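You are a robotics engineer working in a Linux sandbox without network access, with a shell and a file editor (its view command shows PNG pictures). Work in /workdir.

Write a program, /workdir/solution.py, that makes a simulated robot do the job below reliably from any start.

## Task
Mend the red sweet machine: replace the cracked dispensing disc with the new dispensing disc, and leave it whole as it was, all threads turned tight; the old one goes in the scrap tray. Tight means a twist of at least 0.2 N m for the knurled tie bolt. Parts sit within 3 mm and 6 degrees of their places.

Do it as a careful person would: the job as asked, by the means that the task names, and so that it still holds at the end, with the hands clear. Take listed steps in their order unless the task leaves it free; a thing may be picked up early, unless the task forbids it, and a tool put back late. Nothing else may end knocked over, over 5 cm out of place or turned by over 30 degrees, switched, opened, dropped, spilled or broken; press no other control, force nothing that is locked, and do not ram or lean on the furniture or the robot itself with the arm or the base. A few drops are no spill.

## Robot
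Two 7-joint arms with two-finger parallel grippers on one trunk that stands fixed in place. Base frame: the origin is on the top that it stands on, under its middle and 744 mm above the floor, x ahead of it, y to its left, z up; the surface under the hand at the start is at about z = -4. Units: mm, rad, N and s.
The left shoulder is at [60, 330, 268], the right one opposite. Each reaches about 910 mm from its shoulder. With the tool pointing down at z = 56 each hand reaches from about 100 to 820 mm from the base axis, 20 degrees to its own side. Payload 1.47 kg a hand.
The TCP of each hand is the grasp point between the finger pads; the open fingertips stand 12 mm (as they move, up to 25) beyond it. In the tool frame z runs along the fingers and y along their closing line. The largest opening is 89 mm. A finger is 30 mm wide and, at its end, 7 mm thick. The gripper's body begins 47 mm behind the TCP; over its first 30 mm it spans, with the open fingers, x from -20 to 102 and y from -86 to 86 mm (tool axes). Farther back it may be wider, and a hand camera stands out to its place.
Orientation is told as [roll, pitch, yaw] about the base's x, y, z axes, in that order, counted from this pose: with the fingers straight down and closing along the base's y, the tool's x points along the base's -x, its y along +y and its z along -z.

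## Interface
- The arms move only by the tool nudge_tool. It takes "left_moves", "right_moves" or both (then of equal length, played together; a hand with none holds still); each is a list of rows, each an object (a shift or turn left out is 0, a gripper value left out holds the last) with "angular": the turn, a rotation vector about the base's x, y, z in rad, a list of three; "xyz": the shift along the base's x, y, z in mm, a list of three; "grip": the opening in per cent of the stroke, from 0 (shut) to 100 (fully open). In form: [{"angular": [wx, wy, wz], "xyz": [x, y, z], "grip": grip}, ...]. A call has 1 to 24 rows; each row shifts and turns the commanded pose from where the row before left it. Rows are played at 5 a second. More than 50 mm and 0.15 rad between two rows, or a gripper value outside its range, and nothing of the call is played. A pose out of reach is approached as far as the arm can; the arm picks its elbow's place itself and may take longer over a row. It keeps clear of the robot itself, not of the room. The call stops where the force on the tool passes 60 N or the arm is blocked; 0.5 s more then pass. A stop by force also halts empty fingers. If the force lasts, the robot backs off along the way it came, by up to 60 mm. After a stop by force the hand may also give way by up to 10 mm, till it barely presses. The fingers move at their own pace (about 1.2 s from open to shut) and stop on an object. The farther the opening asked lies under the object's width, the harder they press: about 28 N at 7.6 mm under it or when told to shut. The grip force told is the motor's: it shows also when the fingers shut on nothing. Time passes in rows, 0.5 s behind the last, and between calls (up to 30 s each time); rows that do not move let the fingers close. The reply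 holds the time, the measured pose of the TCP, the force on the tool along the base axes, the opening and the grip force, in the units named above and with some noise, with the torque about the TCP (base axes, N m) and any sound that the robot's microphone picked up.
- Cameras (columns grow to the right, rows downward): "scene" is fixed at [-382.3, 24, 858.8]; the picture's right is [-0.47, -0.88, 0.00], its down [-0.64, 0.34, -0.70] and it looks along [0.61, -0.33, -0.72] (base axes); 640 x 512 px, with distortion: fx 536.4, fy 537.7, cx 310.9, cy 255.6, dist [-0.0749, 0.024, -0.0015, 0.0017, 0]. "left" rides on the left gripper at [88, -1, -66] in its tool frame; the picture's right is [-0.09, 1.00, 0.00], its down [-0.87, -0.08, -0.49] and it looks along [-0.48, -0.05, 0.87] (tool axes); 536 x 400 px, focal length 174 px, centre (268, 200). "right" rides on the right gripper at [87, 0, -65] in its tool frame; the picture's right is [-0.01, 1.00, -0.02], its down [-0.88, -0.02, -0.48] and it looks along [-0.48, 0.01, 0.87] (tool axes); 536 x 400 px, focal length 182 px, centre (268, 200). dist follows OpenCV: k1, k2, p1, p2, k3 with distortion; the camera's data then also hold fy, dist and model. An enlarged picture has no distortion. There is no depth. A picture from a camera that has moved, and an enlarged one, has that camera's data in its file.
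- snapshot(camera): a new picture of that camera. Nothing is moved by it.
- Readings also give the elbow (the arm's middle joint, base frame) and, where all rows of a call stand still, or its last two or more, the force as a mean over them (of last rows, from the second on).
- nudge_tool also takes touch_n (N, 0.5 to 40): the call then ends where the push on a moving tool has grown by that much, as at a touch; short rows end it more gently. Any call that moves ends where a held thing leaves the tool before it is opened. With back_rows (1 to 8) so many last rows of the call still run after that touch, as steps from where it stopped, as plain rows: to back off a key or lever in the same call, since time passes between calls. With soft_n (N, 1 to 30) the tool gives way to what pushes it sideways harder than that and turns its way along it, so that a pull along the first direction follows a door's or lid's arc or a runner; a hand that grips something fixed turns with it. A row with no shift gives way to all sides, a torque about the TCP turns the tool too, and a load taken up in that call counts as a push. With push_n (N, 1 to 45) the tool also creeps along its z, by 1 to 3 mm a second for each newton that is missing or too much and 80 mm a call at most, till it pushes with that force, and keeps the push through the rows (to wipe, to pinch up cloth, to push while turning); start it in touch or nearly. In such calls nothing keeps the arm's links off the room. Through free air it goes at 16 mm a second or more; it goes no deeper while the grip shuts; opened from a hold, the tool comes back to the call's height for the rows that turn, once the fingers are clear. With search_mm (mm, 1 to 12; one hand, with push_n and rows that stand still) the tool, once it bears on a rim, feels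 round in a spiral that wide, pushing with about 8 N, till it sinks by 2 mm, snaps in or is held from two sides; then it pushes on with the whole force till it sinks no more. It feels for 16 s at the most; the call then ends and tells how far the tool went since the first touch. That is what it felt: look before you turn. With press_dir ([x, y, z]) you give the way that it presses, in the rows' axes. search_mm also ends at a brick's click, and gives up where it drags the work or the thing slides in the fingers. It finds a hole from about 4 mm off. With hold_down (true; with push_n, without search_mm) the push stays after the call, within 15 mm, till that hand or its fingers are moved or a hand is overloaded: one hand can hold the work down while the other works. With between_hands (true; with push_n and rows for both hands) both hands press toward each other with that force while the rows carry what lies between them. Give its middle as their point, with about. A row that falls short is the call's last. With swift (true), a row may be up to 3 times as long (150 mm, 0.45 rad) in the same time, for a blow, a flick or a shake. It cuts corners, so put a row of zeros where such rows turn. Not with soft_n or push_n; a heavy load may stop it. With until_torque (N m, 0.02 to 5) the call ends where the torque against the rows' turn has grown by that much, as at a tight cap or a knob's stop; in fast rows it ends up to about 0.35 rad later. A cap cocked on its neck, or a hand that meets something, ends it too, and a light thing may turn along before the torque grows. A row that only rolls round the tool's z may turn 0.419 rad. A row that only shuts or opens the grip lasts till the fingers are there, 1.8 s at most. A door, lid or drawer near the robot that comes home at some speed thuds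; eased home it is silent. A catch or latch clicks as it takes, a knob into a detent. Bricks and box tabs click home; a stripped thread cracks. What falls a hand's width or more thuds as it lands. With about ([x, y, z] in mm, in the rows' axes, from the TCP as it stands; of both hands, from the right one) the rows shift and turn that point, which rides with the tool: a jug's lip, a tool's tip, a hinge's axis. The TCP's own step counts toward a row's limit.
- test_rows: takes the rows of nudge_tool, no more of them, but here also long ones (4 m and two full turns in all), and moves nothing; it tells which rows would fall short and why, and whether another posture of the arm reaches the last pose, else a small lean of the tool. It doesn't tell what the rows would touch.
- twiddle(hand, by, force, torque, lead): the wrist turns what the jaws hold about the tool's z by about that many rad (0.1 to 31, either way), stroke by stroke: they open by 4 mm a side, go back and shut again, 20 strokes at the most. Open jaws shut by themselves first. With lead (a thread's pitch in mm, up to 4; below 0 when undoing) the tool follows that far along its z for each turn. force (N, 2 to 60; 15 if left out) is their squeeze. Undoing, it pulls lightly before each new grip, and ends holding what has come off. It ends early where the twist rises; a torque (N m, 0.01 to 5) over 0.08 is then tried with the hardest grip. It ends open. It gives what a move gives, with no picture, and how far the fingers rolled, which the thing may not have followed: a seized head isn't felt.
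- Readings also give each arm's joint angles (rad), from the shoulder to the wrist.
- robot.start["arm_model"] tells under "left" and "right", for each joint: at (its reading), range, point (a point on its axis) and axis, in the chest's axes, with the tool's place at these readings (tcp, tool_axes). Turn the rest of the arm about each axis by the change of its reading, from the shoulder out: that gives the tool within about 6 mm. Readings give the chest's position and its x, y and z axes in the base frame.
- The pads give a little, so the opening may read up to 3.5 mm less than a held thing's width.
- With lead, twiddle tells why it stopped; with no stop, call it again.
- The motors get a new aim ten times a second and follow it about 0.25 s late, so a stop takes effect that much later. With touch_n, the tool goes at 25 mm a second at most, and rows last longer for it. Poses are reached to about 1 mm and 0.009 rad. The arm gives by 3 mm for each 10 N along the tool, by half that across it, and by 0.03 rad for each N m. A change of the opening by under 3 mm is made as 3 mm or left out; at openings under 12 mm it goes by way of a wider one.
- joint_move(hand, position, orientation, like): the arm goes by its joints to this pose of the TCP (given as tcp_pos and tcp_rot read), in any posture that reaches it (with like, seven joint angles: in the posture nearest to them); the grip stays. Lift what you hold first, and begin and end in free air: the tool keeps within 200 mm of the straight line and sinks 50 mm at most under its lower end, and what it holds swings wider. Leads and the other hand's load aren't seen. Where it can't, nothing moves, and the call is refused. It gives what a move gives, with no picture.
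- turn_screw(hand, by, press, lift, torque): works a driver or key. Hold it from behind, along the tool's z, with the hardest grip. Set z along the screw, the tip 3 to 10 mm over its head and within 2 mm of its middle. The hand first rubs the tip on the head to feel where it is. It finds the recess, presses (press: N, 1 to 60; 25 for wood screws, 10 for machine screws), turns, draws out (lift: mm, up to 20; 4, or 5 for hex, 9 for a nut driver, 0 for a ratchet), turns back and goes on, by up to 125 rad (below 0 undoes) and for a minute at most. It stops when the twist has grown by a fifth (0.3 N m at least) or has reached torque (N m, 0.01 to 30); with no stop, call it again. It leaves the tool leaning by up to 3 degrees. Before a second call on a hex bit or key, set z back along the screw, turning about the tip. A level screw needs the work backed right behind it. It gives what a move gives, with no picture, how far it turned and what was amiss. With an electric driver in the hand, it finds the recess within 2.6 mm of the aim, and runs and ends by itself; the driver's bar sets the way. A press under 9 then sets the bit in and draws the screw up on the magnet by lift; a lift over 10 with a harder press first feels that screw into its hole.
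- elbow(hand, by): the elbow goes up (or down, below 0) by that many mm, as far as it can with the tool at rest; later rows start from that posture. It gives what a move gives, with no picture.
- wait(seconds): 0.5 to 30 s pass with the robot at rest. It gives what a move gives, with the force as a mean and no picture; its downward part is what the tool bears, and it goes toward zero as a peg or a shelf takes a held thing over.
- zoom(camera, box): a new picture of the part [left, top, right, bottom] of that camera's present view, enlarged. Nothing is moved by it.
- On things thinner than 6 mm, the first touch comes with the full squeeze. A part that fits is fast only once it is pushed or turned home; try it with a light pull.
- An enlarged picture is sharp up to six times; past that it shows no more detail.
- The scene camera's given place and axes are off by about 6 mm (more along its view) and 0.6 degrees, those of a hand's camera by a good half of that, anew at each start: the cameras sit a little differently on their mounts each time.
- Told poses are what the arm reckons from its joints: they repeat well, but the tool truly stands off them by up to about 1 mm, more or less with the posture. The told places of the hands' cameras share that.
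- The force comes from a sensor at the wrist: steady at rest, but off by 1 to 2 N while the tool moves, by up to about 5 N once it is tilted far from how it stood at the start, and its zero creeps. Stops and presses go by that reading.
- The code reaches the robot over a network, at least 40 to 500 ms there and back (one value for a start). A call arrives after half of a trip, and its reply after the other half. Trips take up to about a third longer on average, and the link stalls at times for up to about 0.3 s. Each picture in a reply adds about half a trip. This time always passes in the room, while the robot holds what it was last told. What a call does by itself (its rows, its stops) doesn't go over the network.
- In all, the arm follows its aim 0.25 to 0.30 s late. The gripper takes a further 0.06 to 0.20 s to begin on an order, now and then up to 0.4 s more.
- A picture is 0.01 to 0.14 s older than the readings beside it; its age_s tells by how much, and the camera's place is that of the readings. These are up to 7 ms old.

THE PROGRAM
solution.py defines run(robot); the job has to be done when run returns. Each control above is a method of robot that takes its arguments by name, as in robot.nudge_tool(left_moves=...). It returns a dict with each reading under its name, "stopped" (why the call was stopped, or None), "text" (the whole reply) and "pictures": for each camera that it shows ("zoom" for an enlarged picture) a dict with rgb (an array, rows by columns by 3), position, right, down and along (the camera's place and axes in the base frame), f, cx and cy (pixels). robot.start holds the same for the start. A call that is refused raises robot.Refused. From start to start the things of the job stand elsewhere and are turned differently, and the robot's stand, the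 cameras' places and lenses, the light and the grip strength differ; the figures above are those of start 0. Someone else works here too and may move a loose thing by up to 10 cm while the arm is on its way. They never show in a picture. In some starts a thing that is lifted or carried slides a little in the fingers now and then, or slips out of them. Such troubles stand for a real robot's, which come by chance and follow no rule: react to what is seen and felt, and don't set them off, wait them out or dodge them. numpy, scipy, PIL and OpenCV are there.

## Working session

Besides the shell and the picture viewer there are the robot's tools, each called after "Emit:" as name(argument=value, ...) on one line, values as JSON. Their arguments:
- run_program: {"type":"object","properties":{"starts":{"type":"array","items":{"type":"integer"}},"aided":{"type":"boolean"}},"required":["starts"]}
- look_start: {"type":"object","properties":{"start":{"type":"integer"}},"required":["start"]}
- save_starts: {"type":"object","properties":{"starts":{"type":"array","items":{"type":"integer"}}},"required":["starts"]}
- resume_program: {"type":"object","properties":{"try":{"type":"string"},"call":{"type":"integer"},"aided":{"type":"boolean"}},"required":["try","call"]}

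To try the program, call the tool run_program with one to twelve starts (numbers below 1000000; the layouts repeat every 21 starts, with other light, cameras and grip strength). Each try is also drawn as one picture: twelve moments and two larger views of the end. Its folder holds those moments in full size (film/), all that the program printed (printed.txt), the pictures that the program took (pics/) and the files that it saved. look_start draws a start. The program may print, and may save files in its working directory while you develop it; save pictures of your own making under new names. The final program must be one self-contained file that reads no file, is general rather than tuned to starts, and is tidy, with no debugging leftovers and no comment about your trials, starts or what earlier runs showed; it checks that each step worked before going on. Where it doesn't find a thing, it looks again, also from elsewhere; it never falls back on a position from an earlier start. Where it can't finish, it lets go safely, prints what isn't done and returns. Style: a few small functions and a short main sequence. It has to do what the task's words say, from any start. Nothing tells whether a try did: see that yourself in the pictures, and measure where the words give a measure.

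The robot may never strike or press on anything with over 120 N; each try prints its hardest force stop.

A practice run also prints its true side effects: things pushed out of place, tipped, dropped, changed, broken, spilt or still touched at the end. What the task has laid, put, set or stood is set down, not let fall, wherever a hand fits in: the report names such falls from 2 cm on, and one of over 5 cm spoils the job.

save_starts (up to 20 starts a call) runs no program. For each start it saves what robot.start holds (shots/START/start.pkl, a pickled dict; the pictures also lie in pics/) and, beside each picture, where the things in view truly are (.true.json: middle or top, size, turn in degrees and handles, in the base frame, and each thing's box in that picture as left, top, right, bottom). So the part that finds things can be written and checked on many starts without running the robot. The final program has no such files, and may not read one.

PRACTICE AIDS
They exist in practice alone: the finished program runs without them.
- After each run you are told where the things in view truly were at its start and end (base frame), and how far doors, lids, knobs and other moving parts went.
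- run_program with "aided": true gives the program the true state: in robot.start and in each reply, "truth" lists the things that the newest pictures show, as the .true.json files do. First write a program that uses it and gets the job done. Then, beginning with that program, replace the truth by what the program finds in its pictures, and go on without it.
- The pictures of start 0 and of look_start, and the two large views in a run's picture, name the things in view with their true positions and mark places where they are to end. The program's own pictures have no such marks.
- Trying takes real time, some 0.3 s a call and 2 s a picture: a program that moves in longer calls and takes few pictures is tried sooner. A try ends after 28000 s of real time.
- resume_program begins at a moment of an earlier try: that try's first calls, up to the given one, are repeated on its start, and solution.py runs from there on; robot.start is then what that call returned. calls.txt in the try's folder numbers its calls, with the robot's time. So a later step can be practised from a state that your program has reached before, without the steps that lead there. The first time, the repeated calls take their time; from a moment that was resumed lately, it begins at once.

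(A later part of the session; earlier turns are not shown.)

```bash
cd /workdir; cat src/c_vision.py src/d_arm.py
```

```text
# ---------------------------------------------------------------- seeing

class View:
    """A hand camera's picture, with its edges sorted by direction."""
    BINS = 16

    def __init__(self, picture):
        self.rgb, self.f, self.centre = picture["rgb"], picture["f"], (picture["cx"], picture["cy"])
        axes = np.transpose([picture[key] for key in ("right", "down", "along")])
        self.pose = frame(picture["position"], Rotation.from_matrix(axes).as_rotvec())
        self.tone = cv2.GaussianBlur(np.sqrt(self.rgb + np.float32(4)), (0, 0), .9)
        dx, dy = (cv2.Sobel(self.tone, -1, *order) for order in ((1, 0), (0, 1)))
        slope = np.sqrt((dx * dx + dy * dy).sum(2))
        self.grain = max(.25, np.median(slope[slope > .01]))
        crest = cv2.Canny(*(np.int16(d * 100 / self.grain) for d in (dx, dy)), 100, 200, L2gradient=True) > 0
        self.strength = crest * slope / (slope + 2 * self.grain)
        self.heading = np.arctan2(2 * (dx * dy).sum(2), (dx * dx - dy * dy).sum(2)) / 2 + PI / 2
        self.clear = np.pad(np.ones(np.subtract(slope.shape, 4), bool), 2)

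    def hide(self, centres, radii):
        """Mask what these balls cover."""
        rows, columns = np.indices(self.clear.shape)
        rays = np.dstack([columns - self.centre[0], rows - self.centre[1], np.full(rows.shape, self.f)])
        centres = moved(centres, inv(self.pose))
        reach = rays / norm(rays, axis=2, keepdims=True) @ centres.T
        self.clear &= (reach < np.sqrt((centres ** 2).sum(1) - radii ** 2)).all(2)
        self.strength *= self.clear

    def project(self, points):
        local = moved(points, inv(self.pose))
        return local[..., :2] * (self.f / np.maximum(local[..., 2:], 1e-3)) + np.float32(self.centre)

    def trace(self, edges):
        """Pixels and picture directions of edge points, and which of them can be seen."""
        points, ways, facing = np.moveaxis(edges, -2, 0)
        pixels = self.project(points)
        ways = self.project(points + ways) - pixels
        pixels = np.clip(pixels, 0, np.float32(self.clear.shape[::-1]) - 1)
        seen = self.clear[pixels[..., 1].astype(int), pixels[..., 0].astype(int)]
        return pixels, ways, seen & (np.einsum("...i,...i", np.float32(self.pose[:3, 3]) - points, facing) > 0)

    def evidence(self, slack):
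        """For each direction and pixel: is there such an edge within `slack` pixels, more than by chance?"""
        size = 2 * round(slack) + 1
        maps = []
        for k in range(self.BINS):
            edges = self.strength * (np.cos(2 * (self.heading - k * PI / self.BINS)) > .88)
            near = cv2.GaussianBlur(cv2.dilate(edges, np.ones((size, size))), (0, 0), .4 + slack / 2)
            maps.append(near - .8 * cv2.blur(near, (5 * size + 10,) * 2))
        return np.array(maps)


def agreement(views, outline, guesses, slack):
    """How well the outline lies on the pictures' edges, for each guess (x, y, z, yaw, size)."""
    maps = [v.evidence(slack * v.f / np.median(norm(guesses[:, :3] - v.pose[:3, 3], axis=1))) for v in views]
    scores = []
    for some in np.array_split(np.float32(guesses), 1 + len(guesses) * len(outline) // 50000):
        turns = np.float32(Rotation.from_rotvec(-some[:, 3:4] * UP).as_matrix()) * some[:, 4, None, None]
        edges = (np.float32(outline).reshape(-1, 3) @ turns).reshape(len(some), -1, 3, 3)
        edges[:, :, 0] += some[:, None, :3]
        total = count = 0
        for view, evidence in zip(views, maps):
            pixels, ways, seen = view.trace(edges)
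            bins = np.rint(np.arctan2(ways[..., 1], ways[..., 0]) * (View.BINS / PI)).astype(int) % View.BINS
            pixels = np.rint(pixels).astype(int)
            total += (evidence[bins, pixels[..., 1], pixels[..., 0]] * seen).mean(1)
            count += seen.mean(1)
        scores.append(total / np.maximum(count, .3 * len(views) + .3))
    return np.concatenate(scores)


def search(views, outline, low, high, slack, fine, allowed=None):
    """The best guess (x, y, z, yaw, size) between two bounds, and its agreement."""
    unit = 1 / np.array([1, 1, 1, norm(outline[:, 0, :2], axis=1).max(), norm(outline[:, 0], axis=1).max()])
    count = 2 * np.prod(np.maximum(1, np.subtract(high, low) / (2 * slack * unit)))
    guesses = rng.uniform(low, high, (int(np.clip(count, 1000, 300000)), 5))
    if allowed:
        guesses = guesses[allowed(guesses)]
    guesses = guesses[np.argsort(-agreement(views, outline[::max(1, len(outline) // 30)], guesses, slack))]
    for keep, slack in zip((150, 80, 40, 20, 10, 5), np.geomspace(slack, fine, 6)):
        steps = rng.normal(size=(keep, 1800 // keep, 5)) * unit * slack * .7
        steps[:, 0] = 0
        guesses = np.clip(guesses[:keep, None] + steps, low, high)
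        scores = agreement(views, outline, guesses.reshape(-1, 5), slack).reshape(keep, -1)
        guesses = guesses[np.arange(keep), scores.argmax(1)][np.argsort(-scores.max(1))]
    return guesses[0], scores.max()


def nearest_edges(view, edges, slack):
    """Look across each edge point for the picture's edge: its pixel, its normal and a weight."""
    pixels, ways, seen = view.trace(edges)
    ways /= norm(ways, axis=1, keepdims=True) + 1e-9
    across = ways[:, ::-1] * (1, -1)
    steps = np.arange(-slack - 1, slack + 1.01, .25)
    spots = np.float32([pixels[:, None] + k * ways[:, None] + steps[:, None] * across[:, None] for k in range(-3, 4)])
    profile = np.mean([cv2.remap(view.tone, s, None, cv2.INTER_LINEAR, None, cv2.BORDER_REPLICATE) for s in spots], 0)
    slope, steps = norm(profile[:, 8:] - profile[:, :-8], axis=2) * 4 / view.grain, steps[4:-4]
    crests = np.pad(slope[:, 1:-1] * (slope[:, 1:-1] >= np.maximum(slope[:, 2:], slope[:, :-2])), ((0, 0), (1, 1)))
    best = (np.sqrt(crests) * np.exp(-(steps / slack) ** 2)).argmax(1)
    return pixels + steps[best, None] * across, across, seen * np.clip(crests[np.arange(len(best)), best] - .7, 0, 1)


def refine(model, spread, slacks, shown=None):
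    """Fit small corrections x, of about the given spread, so that model(x) = [(view, edges)] meets the pictures.

    `shown` is a like list that tells where to look for the edges at first.
    """
    x = np.zeros(len(spread))
    for slack in slacks:
        hits = [nearest_edges(view, edges, slack) for view, edges in shown or model(x * spread)]

        def misses(x):
            return np.concatenate([x] + [weight * ((view.project(edges[:, 0]) - pixels) * across).sum(1)
                                         for (view, edges), (pixels, across, weight) in zip(model(x * spread), hits)])
        x, shown = least_squares(misses, x, loss="cauchy", f_scale=5 if shown else max(.5, slack / 5), max_nfev=20).x, None
    return x * spread


def locate(view, edges, reach, twist):
    """The shift and turn, within bounds, that bring edges to where one picture shows them, and the agreement there."""
    middle = (edges[:, 0].min(0) + edges[:, 0].max(0)) / 2
    edges, guess, reach = placed(edges, frame(-middle)), np.r_[middle, 0, 1], np.r_[reach, twist, 0]
    best, score = search([view], edges, guess - reach, guess + reach, 2, .8)
    x = best[:4] + refine(lambda x: [(view, placed(edges, frame(best[:3] + x[:3]) @ spin(best[3] + x[3])))],
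                          reach[:4] / 5, (4, 3, 2))
    return frame(x[:3]) @ spin(x[3]) @ frame(-middle), score


# ---------------------------------------------------------------- the arms

def fingertip(opening):
    """How far the fingertips stand beyond the TCP."""
    return np.sqrt(54.7 ** 2 - (opening / 2 - 9) ** 2) - 29.5


def hand_balls(opening):
    """Balls (x, y, z, radius) that fill the fingers, the gripper and its camera, in the tool frame."""
    y, tip = opening / 2, fingertip(opening)
    half = [(x, y + 5, tip - back, 9) for x in (-8, 8) for back in (8, 22, 38)]
    half += [(0, y + 18, tip - 58, 20), (0, y * .8 + 27, -62, 24), (0, 20, -80, 42), (0, 20, -115, 42)]
    pairs = [(x, y * sign, z, radius) for x, y, z, radius in half for sign in (1, -1)]
    return np.array(pairs + [(0, 0, -150, 46), (55, 0, -110, 25), (92, 0, -82, 34)])


FINGERS, IN_SIGHT, HAND = 12, 18, 23  # how many of these are fingers, show in the hand's camera, and are there in all
FOLDED = np.array([[0, 0, 0, PI, 0, 0, 0]])
# Balls that fill the folded right arm: joints before the ball, its place from the shoulder, its radius.
ARM_BALLS = np.array([
    (0, 0, 0, -255, 66), (0, -75, 0, -235, 32), (0, 0, 0, -200, 52), (0, 0, 0, -150, 52), (0, 0, 0, -100, 52),
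    (1, 0, 5, -50, 54), (1, 0, 0, 0, 58), (2, 0, 70, 0, 60), (2, 0, 70, 55, 52), (2, 0, 66, 112, 56),
    (2, 0, 0, 115, 54), (2, 0, 0, 160, 50), (3, 0, 0, 205, 50), (3, 25, 5, 255, 52), (3, 52, 12, 293, 56),
    (4, 52, -68, 293, 54), (4, 90, -70, 250, 46), (4, 127, -62, 203, 50), (4, 130, 0, 195, 48), (4, 130, 0, 145, 46),
    (5, 130, 0, 90, 46), (5, 130, -25, 45, 44), (5, 130, -45, 0, 42), (5, 130, -45, -50, 48),
    (6, 130, 18, -50, 48), (6, 206, 0, -30, 50), (6, 206, 0, -85, 46), (6, 206, 0, -130, 46)])


class Linkage:
    """The geometry of one arm."""

    def __init__(self, side, start):
        self.side, self.model = side, {key: np.array(value) for key, value in start["arm_model"][side].items()}
        self.chest = frame(start["chest position"])
        self.chest[:3, :3] = np.transpose(start["chest axes"])
        self.flange = frame(self.model["tcp"], Rotation.from_matrix(self.model["tool_axes"].T).as_rotvec())
        self.shoulder = self.chest @ frame(self.model["point"][1])
        self.low, self.high = self.model["range"].T
        self.links = ARM_BALLS[:, 0].astype(int)
        mirror = (1, 1 if side == "right" else -1, 1)
        balls = np.c_[ARM_BALLS[:, 1:4] * mirror + self.shoulder[:3, 3], np.ones(len(ARM_BALLS))]
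        self.riders = inv(self.frames(FOLDED)[0, self.links]) @ balls[..., None]

    def frames(self, postures):
        """The motion of the base and of each link, and last the tool's pose."""
        chain = [np.tile(self.chest, (len(postures), 1, 1))]
        for point, axis, angles in zip(self.model["point"], self.model["axis"], (postures - self.model["at"]).T):
            joint = np.tile(np.eye(4), (len(postures), 1, 1))
            joint[:, :3, :3] = Rotation.from_rotvec(angles[:, None] * axis).as_matrix()
            joint[:, :3, 3] = point - joint[:, :3, :3] @ point
            chain.append(chain[-1] @ joint)
        return np.stack(chain + [chain[-1] @ self.flange], 1)

    def steer(self, postures, poses, rounds):
        """The postures nearest to the given ones that bring the tool to the poses, and whether they do."""
        points = np.c_[self.model["point"], np.ones(7)][..., None]
        for _ in range(rounds):
            chain = self.frames(postures)
            tools, axes = chain[:, 8], (chain[:, :7, :3, :3] @ self.model["axis"][..., None])[..., 0]
            levers = tools[:, None, :3, 3] - (chain[:, :7, :3] @ points)[..., 0]
            turns = Rotation.from_matrix(poses[..., :3, :3] @ tools[:, :3, :3].swapaxes(1, 2)).as_rotvec()
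            error = np.c_[(poses[..., :3, 3] - tools[:, :3, 3]) / 300, turns]
            effect = np.concatenate([np.cross(axes, levers) / 300, axes], 2)
            step = effect @ np.linalg.solve(effect.swapaxes(1, 2) @ effect + 1e-4 * np.eye(6), error[..., None])
            postures = postures + step[..., 0] / np.maximum(1, norm(step, axis=1))
        return postures, norm(error, axis=1) < .01

    def balls(self, postures, hand):
        """Places and radii of the balls that fill the arm and the hand."""
        chain = self.frames(postures)
        arm = (chain[:, self.links, :3] @ self.riders)[..., 0]
        held = hand[:, :3] @ chain[:, 8, :3, :3].swapaxes(1, 2) + chain[:, 8, None, :3, 3]
        return np.float32(np.hstack([arm, held])), np.float32(np.r_[ARM_BALLS[:, 4], hand[:, 3]])


class Arm(Linkage):
    """One arm's controls and readings."""

    def __init__(self, side, robot):
        super().__init__(side, robot.start)
        self.robot, self.reply, self.load, self.camera_fix = robot, robot.start, None, None
        self.lens = View(robot.start["pictures"][side])
        self.lens.pose = inv(self.tool) @ self.lens.pose

    def read(self, name):
        return np.array(self.reply[f"{self.side}_{name}"])

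    @property
    def tool(self):
        return frame(self.read("tcp_pos"), Rotation.from_euler("xyz", self.read("tcp_rot")).as_rotvec()) @ DOWN

    @property
    def posture(self):
        return self.read("joint angles")

    @property
    def hand(self):
        balls = hand_balls(float(self.read("grip_width")))
        return balls if self.load is None else np.vstack([balls, self.load.balls(self.load.held)])

    def call(self, control, **arguments):
        """Run a control. True if it ended at a touch or a twist that was asked for."""
        try:
            self.reply = getattr(self.robot, control)(**arguments)
        except self.robot.Refused as refusal:
            raise Refusal(f"a move was refused: {refusal}")
        stop = self.reply["stopped"] or ""
        if self.load and ("left the tool" in stop or self.read("grip_width") < self.load.width * .4):
            raise Trouble(f"the {self.load.name} slipped out of the fingers")
        if stop and "asked" not in stop:
            raise Trouble(stop)
        return bool(stop)

    def nudge(self, shift, turn=(0, 0, 0), pace=40, swing=.14, opening=None, **stops):
        """Shift and turn the tool in even rows of at most `pace` and `swing`."""
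        count = int(max(norm(shift) / pace, norm(turn) / swing)) + 1
        row = {"xyz": np.divide(shift, count).tolist(), "angular": np.divide(turn, count).tolist()}
        if opening:
            row["grip"] = opening / .89
        return any(self.call("nudge_tool", **{f"{self.side}_moves": [row] * min(24, left)}, **stops)
                   for left in range(count, 0, -24))

    def glide(self, pose, **options):
        turn = Rotation.from_matrix(pose[:3, :3] @ self.tool[:3, :3].T).as_rotvec()
        return self.nudge(pose[:3, 3] - self.tool[:3, 3], turn, **options)

    def grip(self, opening):
        self.load = None
        self.call("nudge_tool", **{f"{self.side}_moves": [{"grip": opening / .89}]})

    def jump(self, posture):
        pose = self.frames(posture[None])[0, 8] @ DOWN
        self.call("joint_move", hand=self.side, position=pose[:3, 3].tolist(), like=posture.tolist(),
                  orientation=Rotation.from_matrix(pose[:3, :3]).as_euler("xyz").tolist())

    def look(self, edges=None, margin=0):
        """A picture from this hand, enlarged around the given edges, with the hand's own shape masked."""
        if edges is None:
            view = View(self.robot.snapshot(camera=self.side)["pictures"][self.side])
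        else:
            whole = np.array(self.lens.rgb.shape[1::-1])
            points = np.vstack([edges[:, 0] + margin * way for way in np.r_[np.eye(3), -np.eye(3)]])
            pixels = self.lens.project(moved(points, inv(self.tool)))
            half = whole * np.clip(np.max((np.ptp(pixels, axis=0) + 16) / whole), 1 / 6, 1) / 2
            middle = np.clip((pixels.min(0) + pixels.max(0)) / 2, half, whole - half)
            box = np.r_[middle - half, middle + half].astype(int).tolist()
            view = View(self.robot.zoom(camera=self.side, box=box)["pictures"]["zoom"])
        if self.camera_fix is not None:
            view.pose = view.pose @ self.camera_fix
        fingers = hand_balls(float(self.read("grip_width")))[:IN_SIGHT]
        view.hide(moved(fingers[:, :3], self.tool), fingers[:, 3])
        return view
```

```bash
cd /workdir; cat src/e_plan.py src/f_find.py
```

```text
# ---------------------------------------------------------------- getting about

class Room:
    """The things that are known, and ways for the working arm between them."""

    def __init__(self, robot):
        self.arm, self.idle = (Arm(side, robot) for side in SIDES)
        self.parts, fixed = machine_parts(), furnishings()
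        self.bolt, self.lid, self.globe, self.collar, self.plate, self.old, self.new = self.parts
        self.table, self.wall, self.leaflet, self.tray, self.stand, self.machine, _ = fixed
        self.things, self.views = [*fixed, *self.parts], []

    def home(self, part):
        return raised(self.machine.pose, part.seat * part.size) @ spin(part.yaw)

    def fitted(self, part):
        return apart(part.pose, self.machine.pose) < 30

    def pile(self, pose):
        """The table and what stands on it at this place."""
        loose = self.machine, self.tray, *self.parts
        return [self.table] + [thing for thing in loose if thing.pose is not None and apart(thing.pose, pose) < 50]

    def edge_gap(self, places):
        """How far places are inside the table's edges."""
        return (TABLE - abs(moved(places, inv(self.table.pose))[:, :2])).min(1)

    def distance(self, points, but=()):
        return np.min([thing.distance(points) for thing in self.things
                       if thing.pose is not None and thing is not self.arm.load and thing not in but], 0)

    def clearance(self, postures, hand, touched=()):
        """The working arm's least gap in each posture. Fingers and load may meet the things in `touched`."""
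        centres, radii = self.arm.balls(postures, hand)
        links = np.r_[self.arm.links, np.full(len(hand), 8)]
        tips = (links == 8) & ~np.isin(np.arange(len(links)) - len(ARM_BALLS), range(FINGERS, HAND))
        rest = (links > 1) & ~tips
        others, other_radii = self.idle.balls(self.idle.posture[None], self.idle.hand)
        own = separations(centres, radii, centres[:, :len(ARM_BALLS)], radii[:len(ARM_BALLS)])
        gaps = [self.distance(centres[:, rest]) - radii[rest], self.distance(centres[:, tips], touched) - radii[tips],
                separations(centres, radii, others, other_radii).min(2) - 20,
                own[:, links[:, None] - self.arm.links > 2],
                (np.minimum(postures - self.arm.low, self.arm.high - postures) - .12) * 200]
        return np.hstack(gaps).min(1)

    def entries(self, paths, hand, touched=(), tries=6):
        """For each path of tool poses, the best posture from which the arm can follow it, and its cost (inf if none)."""
        arm, every = self.arm, np.repeat(paths, tries, 0)
        bearing = np.arctan2(*(every[:, 0, 1::-1, 3] - arm.shoulder[1::-1, 3]).T)
        seeds = rng.normal((0, 0, 0, 2, 0, 1.3, 0), (.7, .5, .7, .4, .7, .5, 1.5), (len(every), 7))
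        seeds[:, 0] += bearing * arm.model["axis"][0, 2]
        seeds[::tries] = arm.posture
        first, reached = arm.steer(seeds, every[:, 0], 14)
        first = (first + PI) % (2 * PI) - PI
        postures, gaps = first.copy(), np.where(reached, 30., -1)
        for poses in every.swapaxes(0, 1):
            live = gaps > 0
            if live.any():
                postures[live], reached = arm.steer(postures[live], poses[live], 3)
                gaps[live] = np.minimum(gaps[live], self.clearance(postures[live], hand, touched)) * reached
        costs = norm(first - arm.posture, axis=1) * .3 + abs(first[:, [2, 4]]).sum(1) * .3 + (30 - gaps) / 8
        costs = np.where(gaps > 0, costs, np.inf).reshape(-1, tries)
        return first.reshape(-1, tries, 7)[np.arange(len(paths)), costs.argmin(1)], costs.min(1)

    def route(self, goal, stride):
        """Postures, at most `stride` apart, that lead the working arm clear of everything to the goal."""
        arm, hand = self.arm, self.arm.hand
        ends = np.array([arm.posture, goal])
        for count, spread, needed in ((0, 0, 15), (150, .3, 15), (300, .5, 12), (300, .4, 6), (600, .8, 6), (600, .6, 1)):
            needed = min(needed, self.clearance(ends, hand).min() - 2)
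            nodes = np.vstack([ends, self.waypoints(ends, count, spread)]) if count else ends
            nodes = nodes[self.clearance(nodes, hand) > needed]
            lengths = norm((nodes[:, None] - nodes) * (1, 1.5, 1, 1, .7, .7, .3), axis=2) + .5
            lengths[lengths > stride], sound = np.inf, set()
            for _ in range(300):
                before, way = dijkstra(lengths, indices=1, return_predecessors=True)[1], [0]
                while before[way[-1]] >= 0:
                    way.append(before[way[-1]])
                legs = set(zip(way, way[1:]))
                for a, b in legs - sound:
                    if self.passable(nodes[a], nodes[b], hand, needed):
                        sound.add((a, b))
                    else:
                        lengths[a, b] = lengths[b, a] = np.inf
                if legs <= sound:
                    break
            if legs and legs <= sound:
                return nodes[way[1:]]
        raise Trouble("no clear way was found for the arm")

    def waypoints(self, ends, count, spread):
        """Random postures around the way between two, in which a load keeps about the lean that it has at either end."""
        postures = np.linspace(*ends, count) + rng.normal(0, spread, (count, 7))
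        poses, level = self.arm.frames(postures)[:, 8], np.repeat(self.arm.frames(ends)[:, 8], count // 2, 0)
        for pose, like in zip(poses, level):
            pose[:3, :3] = (spin(yaw_of(pose) - yaw_of(like)) @ like)[:3, :3]
        return self.arm.steer(postures, poses, 2)[0] if self.arm.load and spread < .6 else postures

    def passable(self, start, end, hand, needed):
        """Is a joint move clear, and does the tool stay near the straight line as the robot demands?"""
        postures = np.linspace(start, end, 3 + int(norm(end - start) / .06))
        places = self.arm.frames(postures)[:, 8, :3, 3]
        return (norm(places - np.linspace(*places[[0, -1]], len(places)), axis=1).max() < 150
                and places[:, 2].min() > places[[0, -1], 2].min() - 35 and self.clearance(postures, hand).min() > needed)

    def travel(self, goal):
        """Go to a posture, in shorter legs where the robot refuses the long ones."""
        for stride in 9, 2.5, 2, 2, 1.7:
            try:
                for posture in self.route(goal, stride):
                    self.arm.jump(posture)
                return
            except Refusal:
                continue
        raise Trouble("the robot refuses every way that was tried")

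    def visit(self, paths, hand=None, touched=(), extra=0):
        """Go to the start of the handiest of these paths. Gives its number, or None if none can be followed."""
        postures, costs = self.entries(np.array(paths), self.arm.hand if hand is None else hand, touched, 12)
        if np.isfinite(costs).any():
            best = np.argmin(costs + extra)
            self.travel(postures[best])
            return best

    def stow(self):
        """Bring the working arm up and away from the work."""
        poses = np.array([self.arm.shoulder @ spin(angle) @ frame((out, 0, up)) @ DOWN
                          for angle, out, up in product(around(18), (240, 330), (130, 230))])
        work = [self.machine.pose, self.tray.pose, self.idle.shoulder, self.new.pose]
        nearness = np.min([apart(poses, pose) for pose in work if pose is not None], 0)
        self.visit(poses[:, None], extra=-(np.minimum(nearness, 450) + np.minimum(apart(poses, work[0]), 550)) / 60)

    def change_arms(self):
        self.stow()
        self.arm, self.idle = self.idle, self.arm


def separations(centres, radii, others, other_radii):
    squares = (centres ** 2).sum(2)[..., None] + (others ** 2).sum(2)[:, None] - 2 * centres @ others.swapaxes(1, 2)
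    return np.sqrt(abs(squares)) - radii[:, None] - other_radii


# ---------------------------------------------------------------- finding things

def look_around(room):
    """Pictures all round from both hands, by rolling the wrists where they stand."""
    for _ in SIDES:
        arm, start = room.arm, room.arm.posture
        rolls = (start[6] + around(4)[1:] + PI) % (2 * PI) - PI
        room.views.append(arm.look())
        for roll in sorted(np.clip(rolls, -2.8, 2.8), key=lambda roll: -roll * start[6]):
            if room.passable(arm.posture, np.r_[start[:6], roll], arm.hand, -20):
                arm.jump(np.r_[start[:6], roll])
                room.views.append(arm.look())
        room.arm, room.idle = room.idle, room.arm


def vantages(place, distances, tilts, yaws=around(12)):
    """Tool poses that point at a place, each as a path of one step."""
    return np.array([[frame(place) @ spin(yaw) @ lean(tilt) @ DOWN @ frame(-distance * UP)]
                     for distance, tilt, yaw in product(distances, tilts, yaws)])


def find_table(room):
    def bears_robot(guesses):
        feet = (np.array([0, 60 + 330j, 60 - 330j]) - guesses[:, :2] @ [[1], [1j]]) * np.exp(-1j * guesses[:, 3:4])
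        return ((abs(feet.real) < TABLE[0] - 25) & (abs(feet.imag) < TABLE[1] - 25)).all(1)

    for _ in range(3):
        look_around(room)
        best, score = search(room.views, room.table.outline, (-750, -750, -5, 0, 1), (750, 750, -5, PI, 1), 14, 5, bears_robot)
        if score > room.table.least:
            room.table.pose = frame(best[:3]) @ spin(best[3])
            return
        for arm in room.arm, room.idle:
            arm.nudge(30 * UP, (0, .2, 0))
    raise Trouble("the table's edges were not found")


def find_on_table(room, thing, views, slack):
    """Search the free part of the table for a thing of unknown size."""
    def free(guesses):
        return (room.edge_gap(guesses[:, :3]) > 30) & (room.distance(guesses[:, :3] + 8 * UP, [room.table]) > 12)

    middle, reach = room.table.pose[:3, 3], (780, 780, 6)
    best, score = search(views, thing.outline, (*middle - reach, 0, .93), (*middle + reach, thing.repeat, 1.07), slack, 3, free)
    if score > thing.least * (1 if len(views) > 2 else 1.4):
        thing.pose, thing.size = frame(best[:3]) @ spin(best[3]), best[4]


def survey(room):
    """Find the table, the wall behind it and everything that stands on it."""
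    find_table(room)
    sought = {room.machine: 8, room.leaflet: 16, room.new: 5, room.tray: 8, room.stand: 6}
    for thing, slack in sought.items():
        find_on_table(room, thing, room.views, slack)
    laid_out = [thing.pose for thing in (room.machine, room.new, room.stand) if thing.pose is not None]
    room.wall.pose = room.table.pose @ spin(PI * (sum((inv(room.table.pose) @ pose)[1, 3] for pose in laid_out) > 0))
    zones = [room.table.pose @ frame((x, y, 0)) for x, y in product((-400, 0, 400), (-200, 200))]
    for zone in sorted(zones, key=lambda zone: -apart(zone, room.arm.tool) - apart(zone, room.idle.tool)):
        missing = [thing for thing in sought if thing.pose is None]
        if missing and apart(zone, room.idle.shoulder) < apart(zone, room.arm.shoulder):
            room.arm, room.idle = room.idle, room.arm
        if missing and room.visit(vantages(zone[:3, 3], (430, 520), (0, .3, .6))) is not None:
            room.views.append(room.arm.look())
            for thing in missing:
                find_on_table(room, thing, room.views[-1:], sought[thing])
    for thing in room.machine, room.new, room.tray:
        if thing.pose is None:
            raise Trouble(f"the {thing.name} was not found")
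    stack_up(room)


def stack_up(room):
    """Take the parts' sizes and places, and the table's height, from the whole machine's."""
    for part in room.parts:
        part.size = room.machine.size
        if part is not room.new:
            part.pose = room.home(part)
    for thing in room.table, room.tray, room.new:
        thing.pose[2, 3] = room.machine.pose[2, 3]


def adjust(views, thing, size_spread):
    """Fit a thing's pose and size, together with how the camera really sits, to views from several sides."""
    found = [locate(view, thing.edges(), (25, 25, 25), .3 * bool(thing.repeat)) for view in views]
    shown = [(view, thing.edges(change @ thing.pose)) for view, (change, score) in zip(views, found) if score > thing.least]
    if len(shown) < 4:
        raise Trouble(f"the {thing.name} was not seen from enough sides")

    def model(x):
        edges = placed(thing.outline * (thing.size + x[4]), frame(x[:3]) @ thing.pose @ spin(x[3]))
        return [(view, placed(edges, view.pose @ inv(view.pose @ frame(x[5:8], x[8:])))) for view, _ in shown]

    spread = np.array([9, 9, 9, .1 * bool(thing.repeat), size_spread] + [3] * 3 + [.006] * 3)
    x = refine(model, spread, (3, 4, 3, 2), shown)
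    thing.pose, thing.size = frame(x[:3]) @ thing.pose @ spin(x[3]), thing.size + x[4]
    return frame(x[5:8], x[8:])


def calibrate(room, thing, size_spread=0):
    """Measure a thing from near and far and from all round, and so correct the working arm's camera."""
    arm, views = room.arm, []
    top, first = thing.pose[:3, 3] + thing.outline[:, 0, 2].max() * thing.size * UP, yaw_of(arm.tool)
    for turn, distance, tilt in ((0, 230, .2), (1, 45, .1), (2, 120, .7), (3.1, 140, -.15), (4.1, 45, .2), (5.2, 110, -.1)):
        if room.visit(vantages(top, [distance], (tilt, tilt + .15), first + turn + np.linspace(-.5, .5, 5))) is None:
            room.visit(vantages(top, (distance, distance + 30), (tilt, .3)))
        views.append(arm.look(thing.edges(), 15))
    arm.camera_fix = adjust(views, thing, size_spread)


def measure(room, thing, reach=12, twist=.25):
    """Look closely at a thing where it is thought to be, and correct its pose. False if it isn't there."""
    edges, depth = thing.edges(), 5
    if thing is room.bolt:  # its shaft may be hidden, and it is too thin to tell its distance
        edges, depth = edges[edges[:, 0, 2] > thing.pose[2, 3] - 16 * (not room.fitted(thing))], 0
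    change, score = locate(room.arm.look(edges, reach), edges, (reach, reach, depth), twist * bool(thing.repeat))
    if score > thing.least:
        thing.pose = change @ thing.pose
    return score > thing.least


def inspect(room, thing, **options):
    """Go over a thing and measure it."""
    top = thing.edges()[:, 0]
    middle = np.r_[top[:, :2].mean(0), top[:, 2].max()]
    return room.visit(vantages(middle, (110, 160), (.1, .4, .7))) is not None and measure(room, thing, **options)


def find_again(room, part):
    """Search the table for a part that has slipped or been moved, from one side after another."""
    def free(guesses):
        return room.distance(guesses[:, :3] + 8 * UP, (room.table, room.tray, room.machine, part)) > 0

    last, lying = part.pose, part.edges(part.lying(0 * UP, 0))
    middle = np.r_[last[:2, 3], room.table.pose[2, 3]]
    for attempt, reach in enumerate((170, 170, 300, 500, 700)):
        part.pose = last
        if room.fitted(part) and attempt < 2 and inspect(room, part, reach=20, twist=part.repeat / 2):
            break
        room.visit(vantages(middle, (280, 360), (0, .25, .5), attempt * 2.5 + np.linspace(-1, 1, 5)))
        best, score = search([room.arm.look()], lying, (*middle - (reach, reach, 0), 0, 1),
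                             (*middle + (reach, reach, 4), part.repeat, 1), 5, 2, free)
        part.pose = part.lying(best[:3], best[3] if part.repeat else yaw_of(last))
        if score > part.least * .7 and inspect(room, part):
            break
    else:
        raise Trouble(f"the {part.name} is lost")
    part.lost = False


def measure_held(arm):
    """See how the carried part sits between the fingers: the change against what is believed."""
    part = arm.load
    view, edges = arm.look(part.edges(arm.tool @ part.held), 8), part.edges(part.held)

    def slid(x):
        return frame(x[:3] + 20 * UP) @ lean(x[3]) @ frame(-20 * UP)

    return slid(refine(lambda x: [(view, placed(edges, arm.tool @ slid(x)))], np.array([1, 1, 1, .02]), (14, 10, 6, 4, 2)))
```

```bash
cd /workdir; cat src/g_work.py src/h_main.py
```

```text
# ---------------------------------------------------------------- moving parts

def parking(room, part, toward=None):
    """Poses for a part on bare table, roomy and near the machine."""
    grid = np.array([(x, y, 0.) for x, y in product(range(-640, 640, 20), range(-400, 401, 20))])
    spots, busy = moved(grid, room.table.pose), np.ones(len(grid))
    for view in room.views:
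        pixels, _, seen = view.trace(np.stack([spots, 0 * spots + UP, 0 * spots + UP], 1))
        clutter = cv2.blur(view.strength + (view.rgb.min(2) > 235) * np.float32(.05), (41, 41))
        busy = np.where(seen, np.minimum(busy, clutter[tuple(pixels.astype(int).T[::-1])]), busy)
    outs = [norm(spots[:, :2] - arm.shoulder[:2, 3], axis=1) for arm in (room.arm, room.idle)]
    gap = np.min([room.distance(spots + 12 * UP, (room.table, part)), room.edge_gap(spots) - 15, outs[1] - 110], 0)
    costs = (norm(spots - (room.machine.pose if toward is None else toward)[:3, 3], axis=1) + 4 * np.maximum(0, 110 - gap)
             + 2 * np.maximum(0, abs(outs[0] - 430) - 150) + 3000 * np.minimum(busy, .1))
    costs[gap < 80], chosen = np.inf, []
    while len(chosen) < 10 and np.isfinite(costs).any():
        chosen.append(spots[costs.argmin()])
        costs[norm(spots - chosen[-1], axis=1) < 70] = np.inf
    centred = frame((55 * (part is room.bolt), 0, 0)) @ part.lying(0 * UP, 0)
    return [(frame(spot) @ spin(yaw) @ centred, rank * .25) for rank, spot in enumerate(chosen) for yaw in around(8) + rank]


def descents(part, poses):
    """The upright paths by which the tool comes down to these poses."""
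    heights = np.linspace(max(115, part.rise * part.size + 22), 0, 5)
    return np.stack([raised(poses, height) for height in heights], 1)


def loaded_hand(part, grasp):
    return np.vstack([hand_balls(part.opening), part.balls(inv(grasp))])


def best_goal(room, part, grasp, goals):
    """Of the (pose, cost) goals, the handiest for this grasp: its cost, its pose and the posture above it."""
    poses, extra = map(np.array, zip(*goals))
    postures, costs = room.entries(descents(part, poses @ grasp), loaded_hand(part, grasp), room.pile(poses[0]) + [part])
    best = np.argmin(costs + extra)
    return costs[best] + extra[best], poses[best], postures[best]


def plan_move(room, part, goals):
    """A grasp that suits both ends: (posture above the part, its turn, grasp, goal, posture above the goal) or None."""
    turns = np.array([spin(angle) for angle in around(18 if part is room.bolt and room.fitted(part) else 1)])
    picks, plans = [], []
    for grasp in part.grasps:
        postures, costs = room.entries(descents(part, part.pose @ turns @ grasp), loaded_hand(part, grasp), room.pile(part.pose), 16)
        picks += [(cost + 4 * np.arccos(-grasp[2, 2].clip(-1, 1)), posture, turn, grasp)
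                  for cost, posture, turn in zip(costs, postures, turns) if cost < np.inf]
    for cost, posture, turn, grasp in sorted(picks, key=lambda pick: pick[0]):
        more, goal, above = best_goal(room, part, grasp, goals)
        if more < np.inf:
            plans.append((cost + more, posture, turn, grasp, goal, above))
        if len(plans) * len(goals) > 150:
            break
    return min(plans, key=lambda plan: plan[0])[1:] if plans else None


def pick(room, part, grasp):
    """From above a part: go down, take it and lift it."""
    arm, over, pose = room.arm, room.arm.tool[2, 3], part.pose @ grasp
    arm.glide(raised(pose, 22), opening=part.opening)
    if arm.glide(pose, pace=4, touch_n=4):
        if arm.tool[2, 3] > pose[2, 3] + 3.5:
            raise Trouble(f"the fingers met something above the {part.name}")
        arm.nudge(2 * UP)
    arm.grip(0)
    if abs(arm.read("grip_width") - part.width * part.size) > 2.9:
        raise Trouble(f"the fingers did not close on the {part.name}")
    part.held, arm.load = inv(arm.tool) @ part.pose, part
    part.held[1, 3] = inv(grasp)[1, 3]
    part.seen = measure_held(arm)
    arm.nudge((over - arm.tool[2, 3]) * UP, pace=14)


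def let_go(room, pose):
    """Open, note where the part now is, and rise."""
    arm, part = room.arm, room.arm.load
    arm.grip(part.opening)
    part.pose = pose
    arm.nudge(115 * UP, pace=30)


def lay_down(room, goal):
    arm, part = room.arm, room.arm.load
    arm.glide(raised(goal, 14) @ inv(part.held), pace=30)
    if not arm.nudge(-26 * UP, pace=3, touch_n=3):
        raise Trouble(f"nothing was felt under the {part.name}")
    let_go(room, goal)


def seat(room, goal):
    """Lower the carried part into the machine by touch, feeling around where it lands too high."""
    arm, part = room.arm, room.arm.load
    pose = goal @ inv(part.held)
    arm.glide(raised(pose, part.rise * part.size + 6), pace=30)
    for k in range(16):
        aim = pose[:2, 3] + .7 * np.sqrt(k) * np.array([np.cos(2.4 * k), np.sin(2.4 * k)])
        arm.nudge(np.r_[aim - arm.tool[:2, 3], 0])
        arm.nudge((pose[2, 3] - 5 - arm.tool[2, 3]) * UP, pace=2, touch_n=3)
        if arm.tool[2, 3] < pose[2, 3] + 3.5:
            return let_go(room, goal)
        arm.nudge(3 * UP)
    raise Trouble(f"the {part.name} does not go into its seat")


def confirm(room, part, **options):
    """Measure a part from where the hand is. A fitted part also tells where the machine stands."""
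    if not measure(room, part, **options):
        part.lost = True
        raise Trouble(f"the {part.name} is not where it should be")
    if room.fitted(part) and abs(part.pose[2, 3] - room.home(part)[2, 3]) < 4:
        off = part.pose[:2, 3] - room.machine.pose[:2, 3]
        play = min(.6, norm(off) / 2) if part in (room.old, room.new, room.plate) else 4
        for thing in room.pile(room.machine.pose)[1:]:
            if thing is not part:
                thing.pose[:2, 3] += off * max(0, 1 - play / (norm(off) + 1e-9))


def recover(room, part):
    """After a mishap: put down what is still held, and get the hand clear."""
    arm = room.arm
    holding = arm.load and arm.read("grip_width") > part.width * .4
    if arm.load and not holding:
        fell = arm.tool @ part.held
        part.pose, part.lost = part.lying(np.r_[fell[:2, 3], room.table.pose[2, 3]], yaw_of(fell)), True
        if room.fitted(part):
            part.pose = room.home(part)
    if not holding:
        arm.grip(part.opening)
    for _ in range(4):
        if room.clearance(arm.posture[None], arm.hand)[0] < 15:
            arm.nudge(45 * UP, pace=15)
    if holding:
        cost, goal, above = best_goal(room, part, inv(part.held), parking(room, part))
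        if cost == np.inf:
            raise Trouble(f"there is nowhere to put the {part.name}")
        room.travel(above)
        lay_down(room, goal)


def attempt_move(room, part, targets):
    """One go at bringing a part to one of targets(). True once it is there."""
    if part.lost:
        find_again(room, part)
    plan = plan_move(room, part, targets())
    if not plan:
        room.change_arms()
        plan = plan_move(room, part, targets())
    direct = bool(plan)
    plan = plan or plan_move(room, part, parking(room, part, targets()[0][0]))
    if not plan:
        return False
    if room.arm.camera_fix is None:
        calibrate(room, part)
        return False
    posture, turn, grasp, goal, above = plan
    part.pose = part.pose @ turn
    room.travel(posture)
    confirm(room, part)
    pick(room, part, grasp)
    room.travel(above)
    part.held = inv(part.seen) @ measure_held(room.arm) @ part.held
    if apart(goal, room.machine.pose) > 30:
        lay_down(room, goal)
        confirm(room, part)
        return direct
    seat(room, goal)
    confirm(room, part)
    return abs(part.pose[2, 3] - goal[2, 3]) < 3.5 and (part is room.bolt or abs(yaw_of(inv(goal) @ part.pose)) < .07)


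def move(room, part, targets):
    for _ in range(8):
        try:
            if attempt_move(room, part, targets):
                return
        except Trouble as trouble:
            print(f"Trying again: {trouble}.")
            recover(room, part)
    raise Trouble(f"the {part.name} could not be moved")


def take_off(room, part):
    move(room, part, lambda: parking(room, part))


def fit(room, part):
    turns = around(18 if part is room.bolt else 3 if part is room.new else 1)
    height = THREAD * (part is room.bolt)
    move(room, part, lambda: [(raised(room.home(part), height) @ spin(turn), 0) for turn in turns])


def scrap(room, part):
    move(room, part, lambda: [(room.tray.pose @ frame((x, 0, 4)) @ spin(yaw), abs(x) / 15)
                              for x, yaw in product((0, -15, 15), around(18))])


def note_turn(room, part, *alike):
    """See how a part is turned in the machine; the others are to be turned like it."""
    if not any(inspect(room, part, twist=part.repeat / 2) for _ in range(2)):
        find_again(room, part)
    for each in part, *alike:
        each.yaw = yaw_of(part.pose)
        if room.fitted(each):
            each.pose = frame(each.pose[:3, 3]) @ spin(each.yaw)


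# ---------------------------------------------------------------- the thread

THREAD = 5.5  # how far the bolt is screwed in; its pitch is 1 mm


def reach_knob(room, sense):
    """Put the open fingers around the knob from above. Gives the turn that one stroke can make."""
    arm, bolt = room.arm, room.bolt
    grasp = frame((fingertip(bolt.width) + 2.5) * UP) @ DOWN
    for stroke in sense * np.array([5.8, 4.5, 3, 1.5]):
        turns = [spin(yaw) for yaw in around(24)]
        paths = [[raised(bolt.pose @ turn @ grasp, height) for height in (100, 50)]
                 + [bolt.pose @ turn @ spin(roll) @ grasp for roll in np.linspace(0, stroke, 14)] for turn in turns]
        chosen = room.visit(paths, hand_balls(bolt.opening), room.pile(bolt.pose))
        if chosen is not None:
            confirm(room, room.lid)
            bolt.pose[:2, 3] = room.lid.pose[:2, 3]
            pose = bolt.pose @ turns[chosen] @ grasp
            arm.glide(raised(pose, 22), opening=bolt.opening)
            if arm.glide(pose, pace=4, touch_n=4):
                raise Trouble("the fingers met something above the knob")
            return stroke
    raise Trouble("the knob is out of reach")


def unscrew(room):
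    """Turn the bolt out, stroke by stroke, till a light pull meets nothing."""
    arm, bolt = room.arm, room.bolt
    stroke = reach_knob(room, 1)
    start = arm.tool
    for turned in np.arange(stroke, 20 * PI, stroke):
        arm.grip(0)
        arm.nudge(stroke / (2 * PI) * UP, stroke * UP, swing=.41)
        if turned > 7 * PI:
            arm.nudge(2.5 * UP)
        pull = arm.read("force")[2]
        if turned > 7 * PI:
            arm.nudge(-2.5 * UP)
        arm.grip(bolt.opening)
        if turned > 7 * PI and pull > arm.read("force")[2] - 2.5:
            bolt.pose = raised(bolt.pose, THREAD)
            return arm.nudge(60 * UP)
        arm.nudge(0 * UP, -stroke * UP, swing=.41)
        arm.glide(raised(start, min(THREAD, turned / (2 * PI))))
    raise Trouble("the tie bolt does not come loose")


def tighten(room):
    """Screw the bolt in under a light push, then twist it tight."""
    arm, bolt = room.arm, room.bolt
    stroke = reach_knob(room, -1)
    start = arm.tool
    for turned in np.arange(-stroke, 20 * PI, -stroke):
        slack = arm.read("wrist_torque")[2]
        arm.grip(0)
        if arm.nudge(0 * UP, stroke * UP, swing=.3 if turned < 8 * PI else .12, push_n=3, until_torque=.3):
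            twist = arm.read("wrist_torque")[2] - slack
            arm.grip(bolt.opening)
            return arm.nudge(100 * UP)
        arm.grip(bolt.opening)
        arm.nudge(0 * UP, -stroke * UP, swing=.41)
        arm.glide(raised(start, -min(THREAD, turned / (2 * PI))))
    raise Trouble("the tie bolt does not get tight")


# ---------------------------------------------------------------- the job

def get_ready(room):
    """Leave the work to the handier arm, and measure the machine with its camera."""
    survey(room)
    work = np.array([room.machine.pose, room.machine.pose, room.new.pose, room.tray.pose])
    if abs(apart(work, room.arm.shoulder) - 400).sum() < abs(apart(work, room.idle.shoulder) - 400).sum():
        room.arm, room.idle = room.idle, room.arm
    room.change_arms()
    calibrate(room, room.machine, .05)
    stack_up(room)


def mend(room):
    get_ready(room)
    unscrew(room)
    for part in room.bolt, room.lid, room.globe:
        take_off(room, part)
    note_turn(room, room.plate, room.collar)
    for part in room.collar, room.plate:
        take_off(room, part)
    note_turn(room, room.old, room.new)
    scrap(room, room.old)
    for part in room.new, room.plate, room.collar, room.globe, room.lid, room.bolt:
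        fit(room, part)
    tighten(room)
    room.stow()


def run(robot):
    room = Room(robot)
    try:
        mend(room)
    except Trouble as trouble:
        print(f"The job is not finished: {trouble}.")
```

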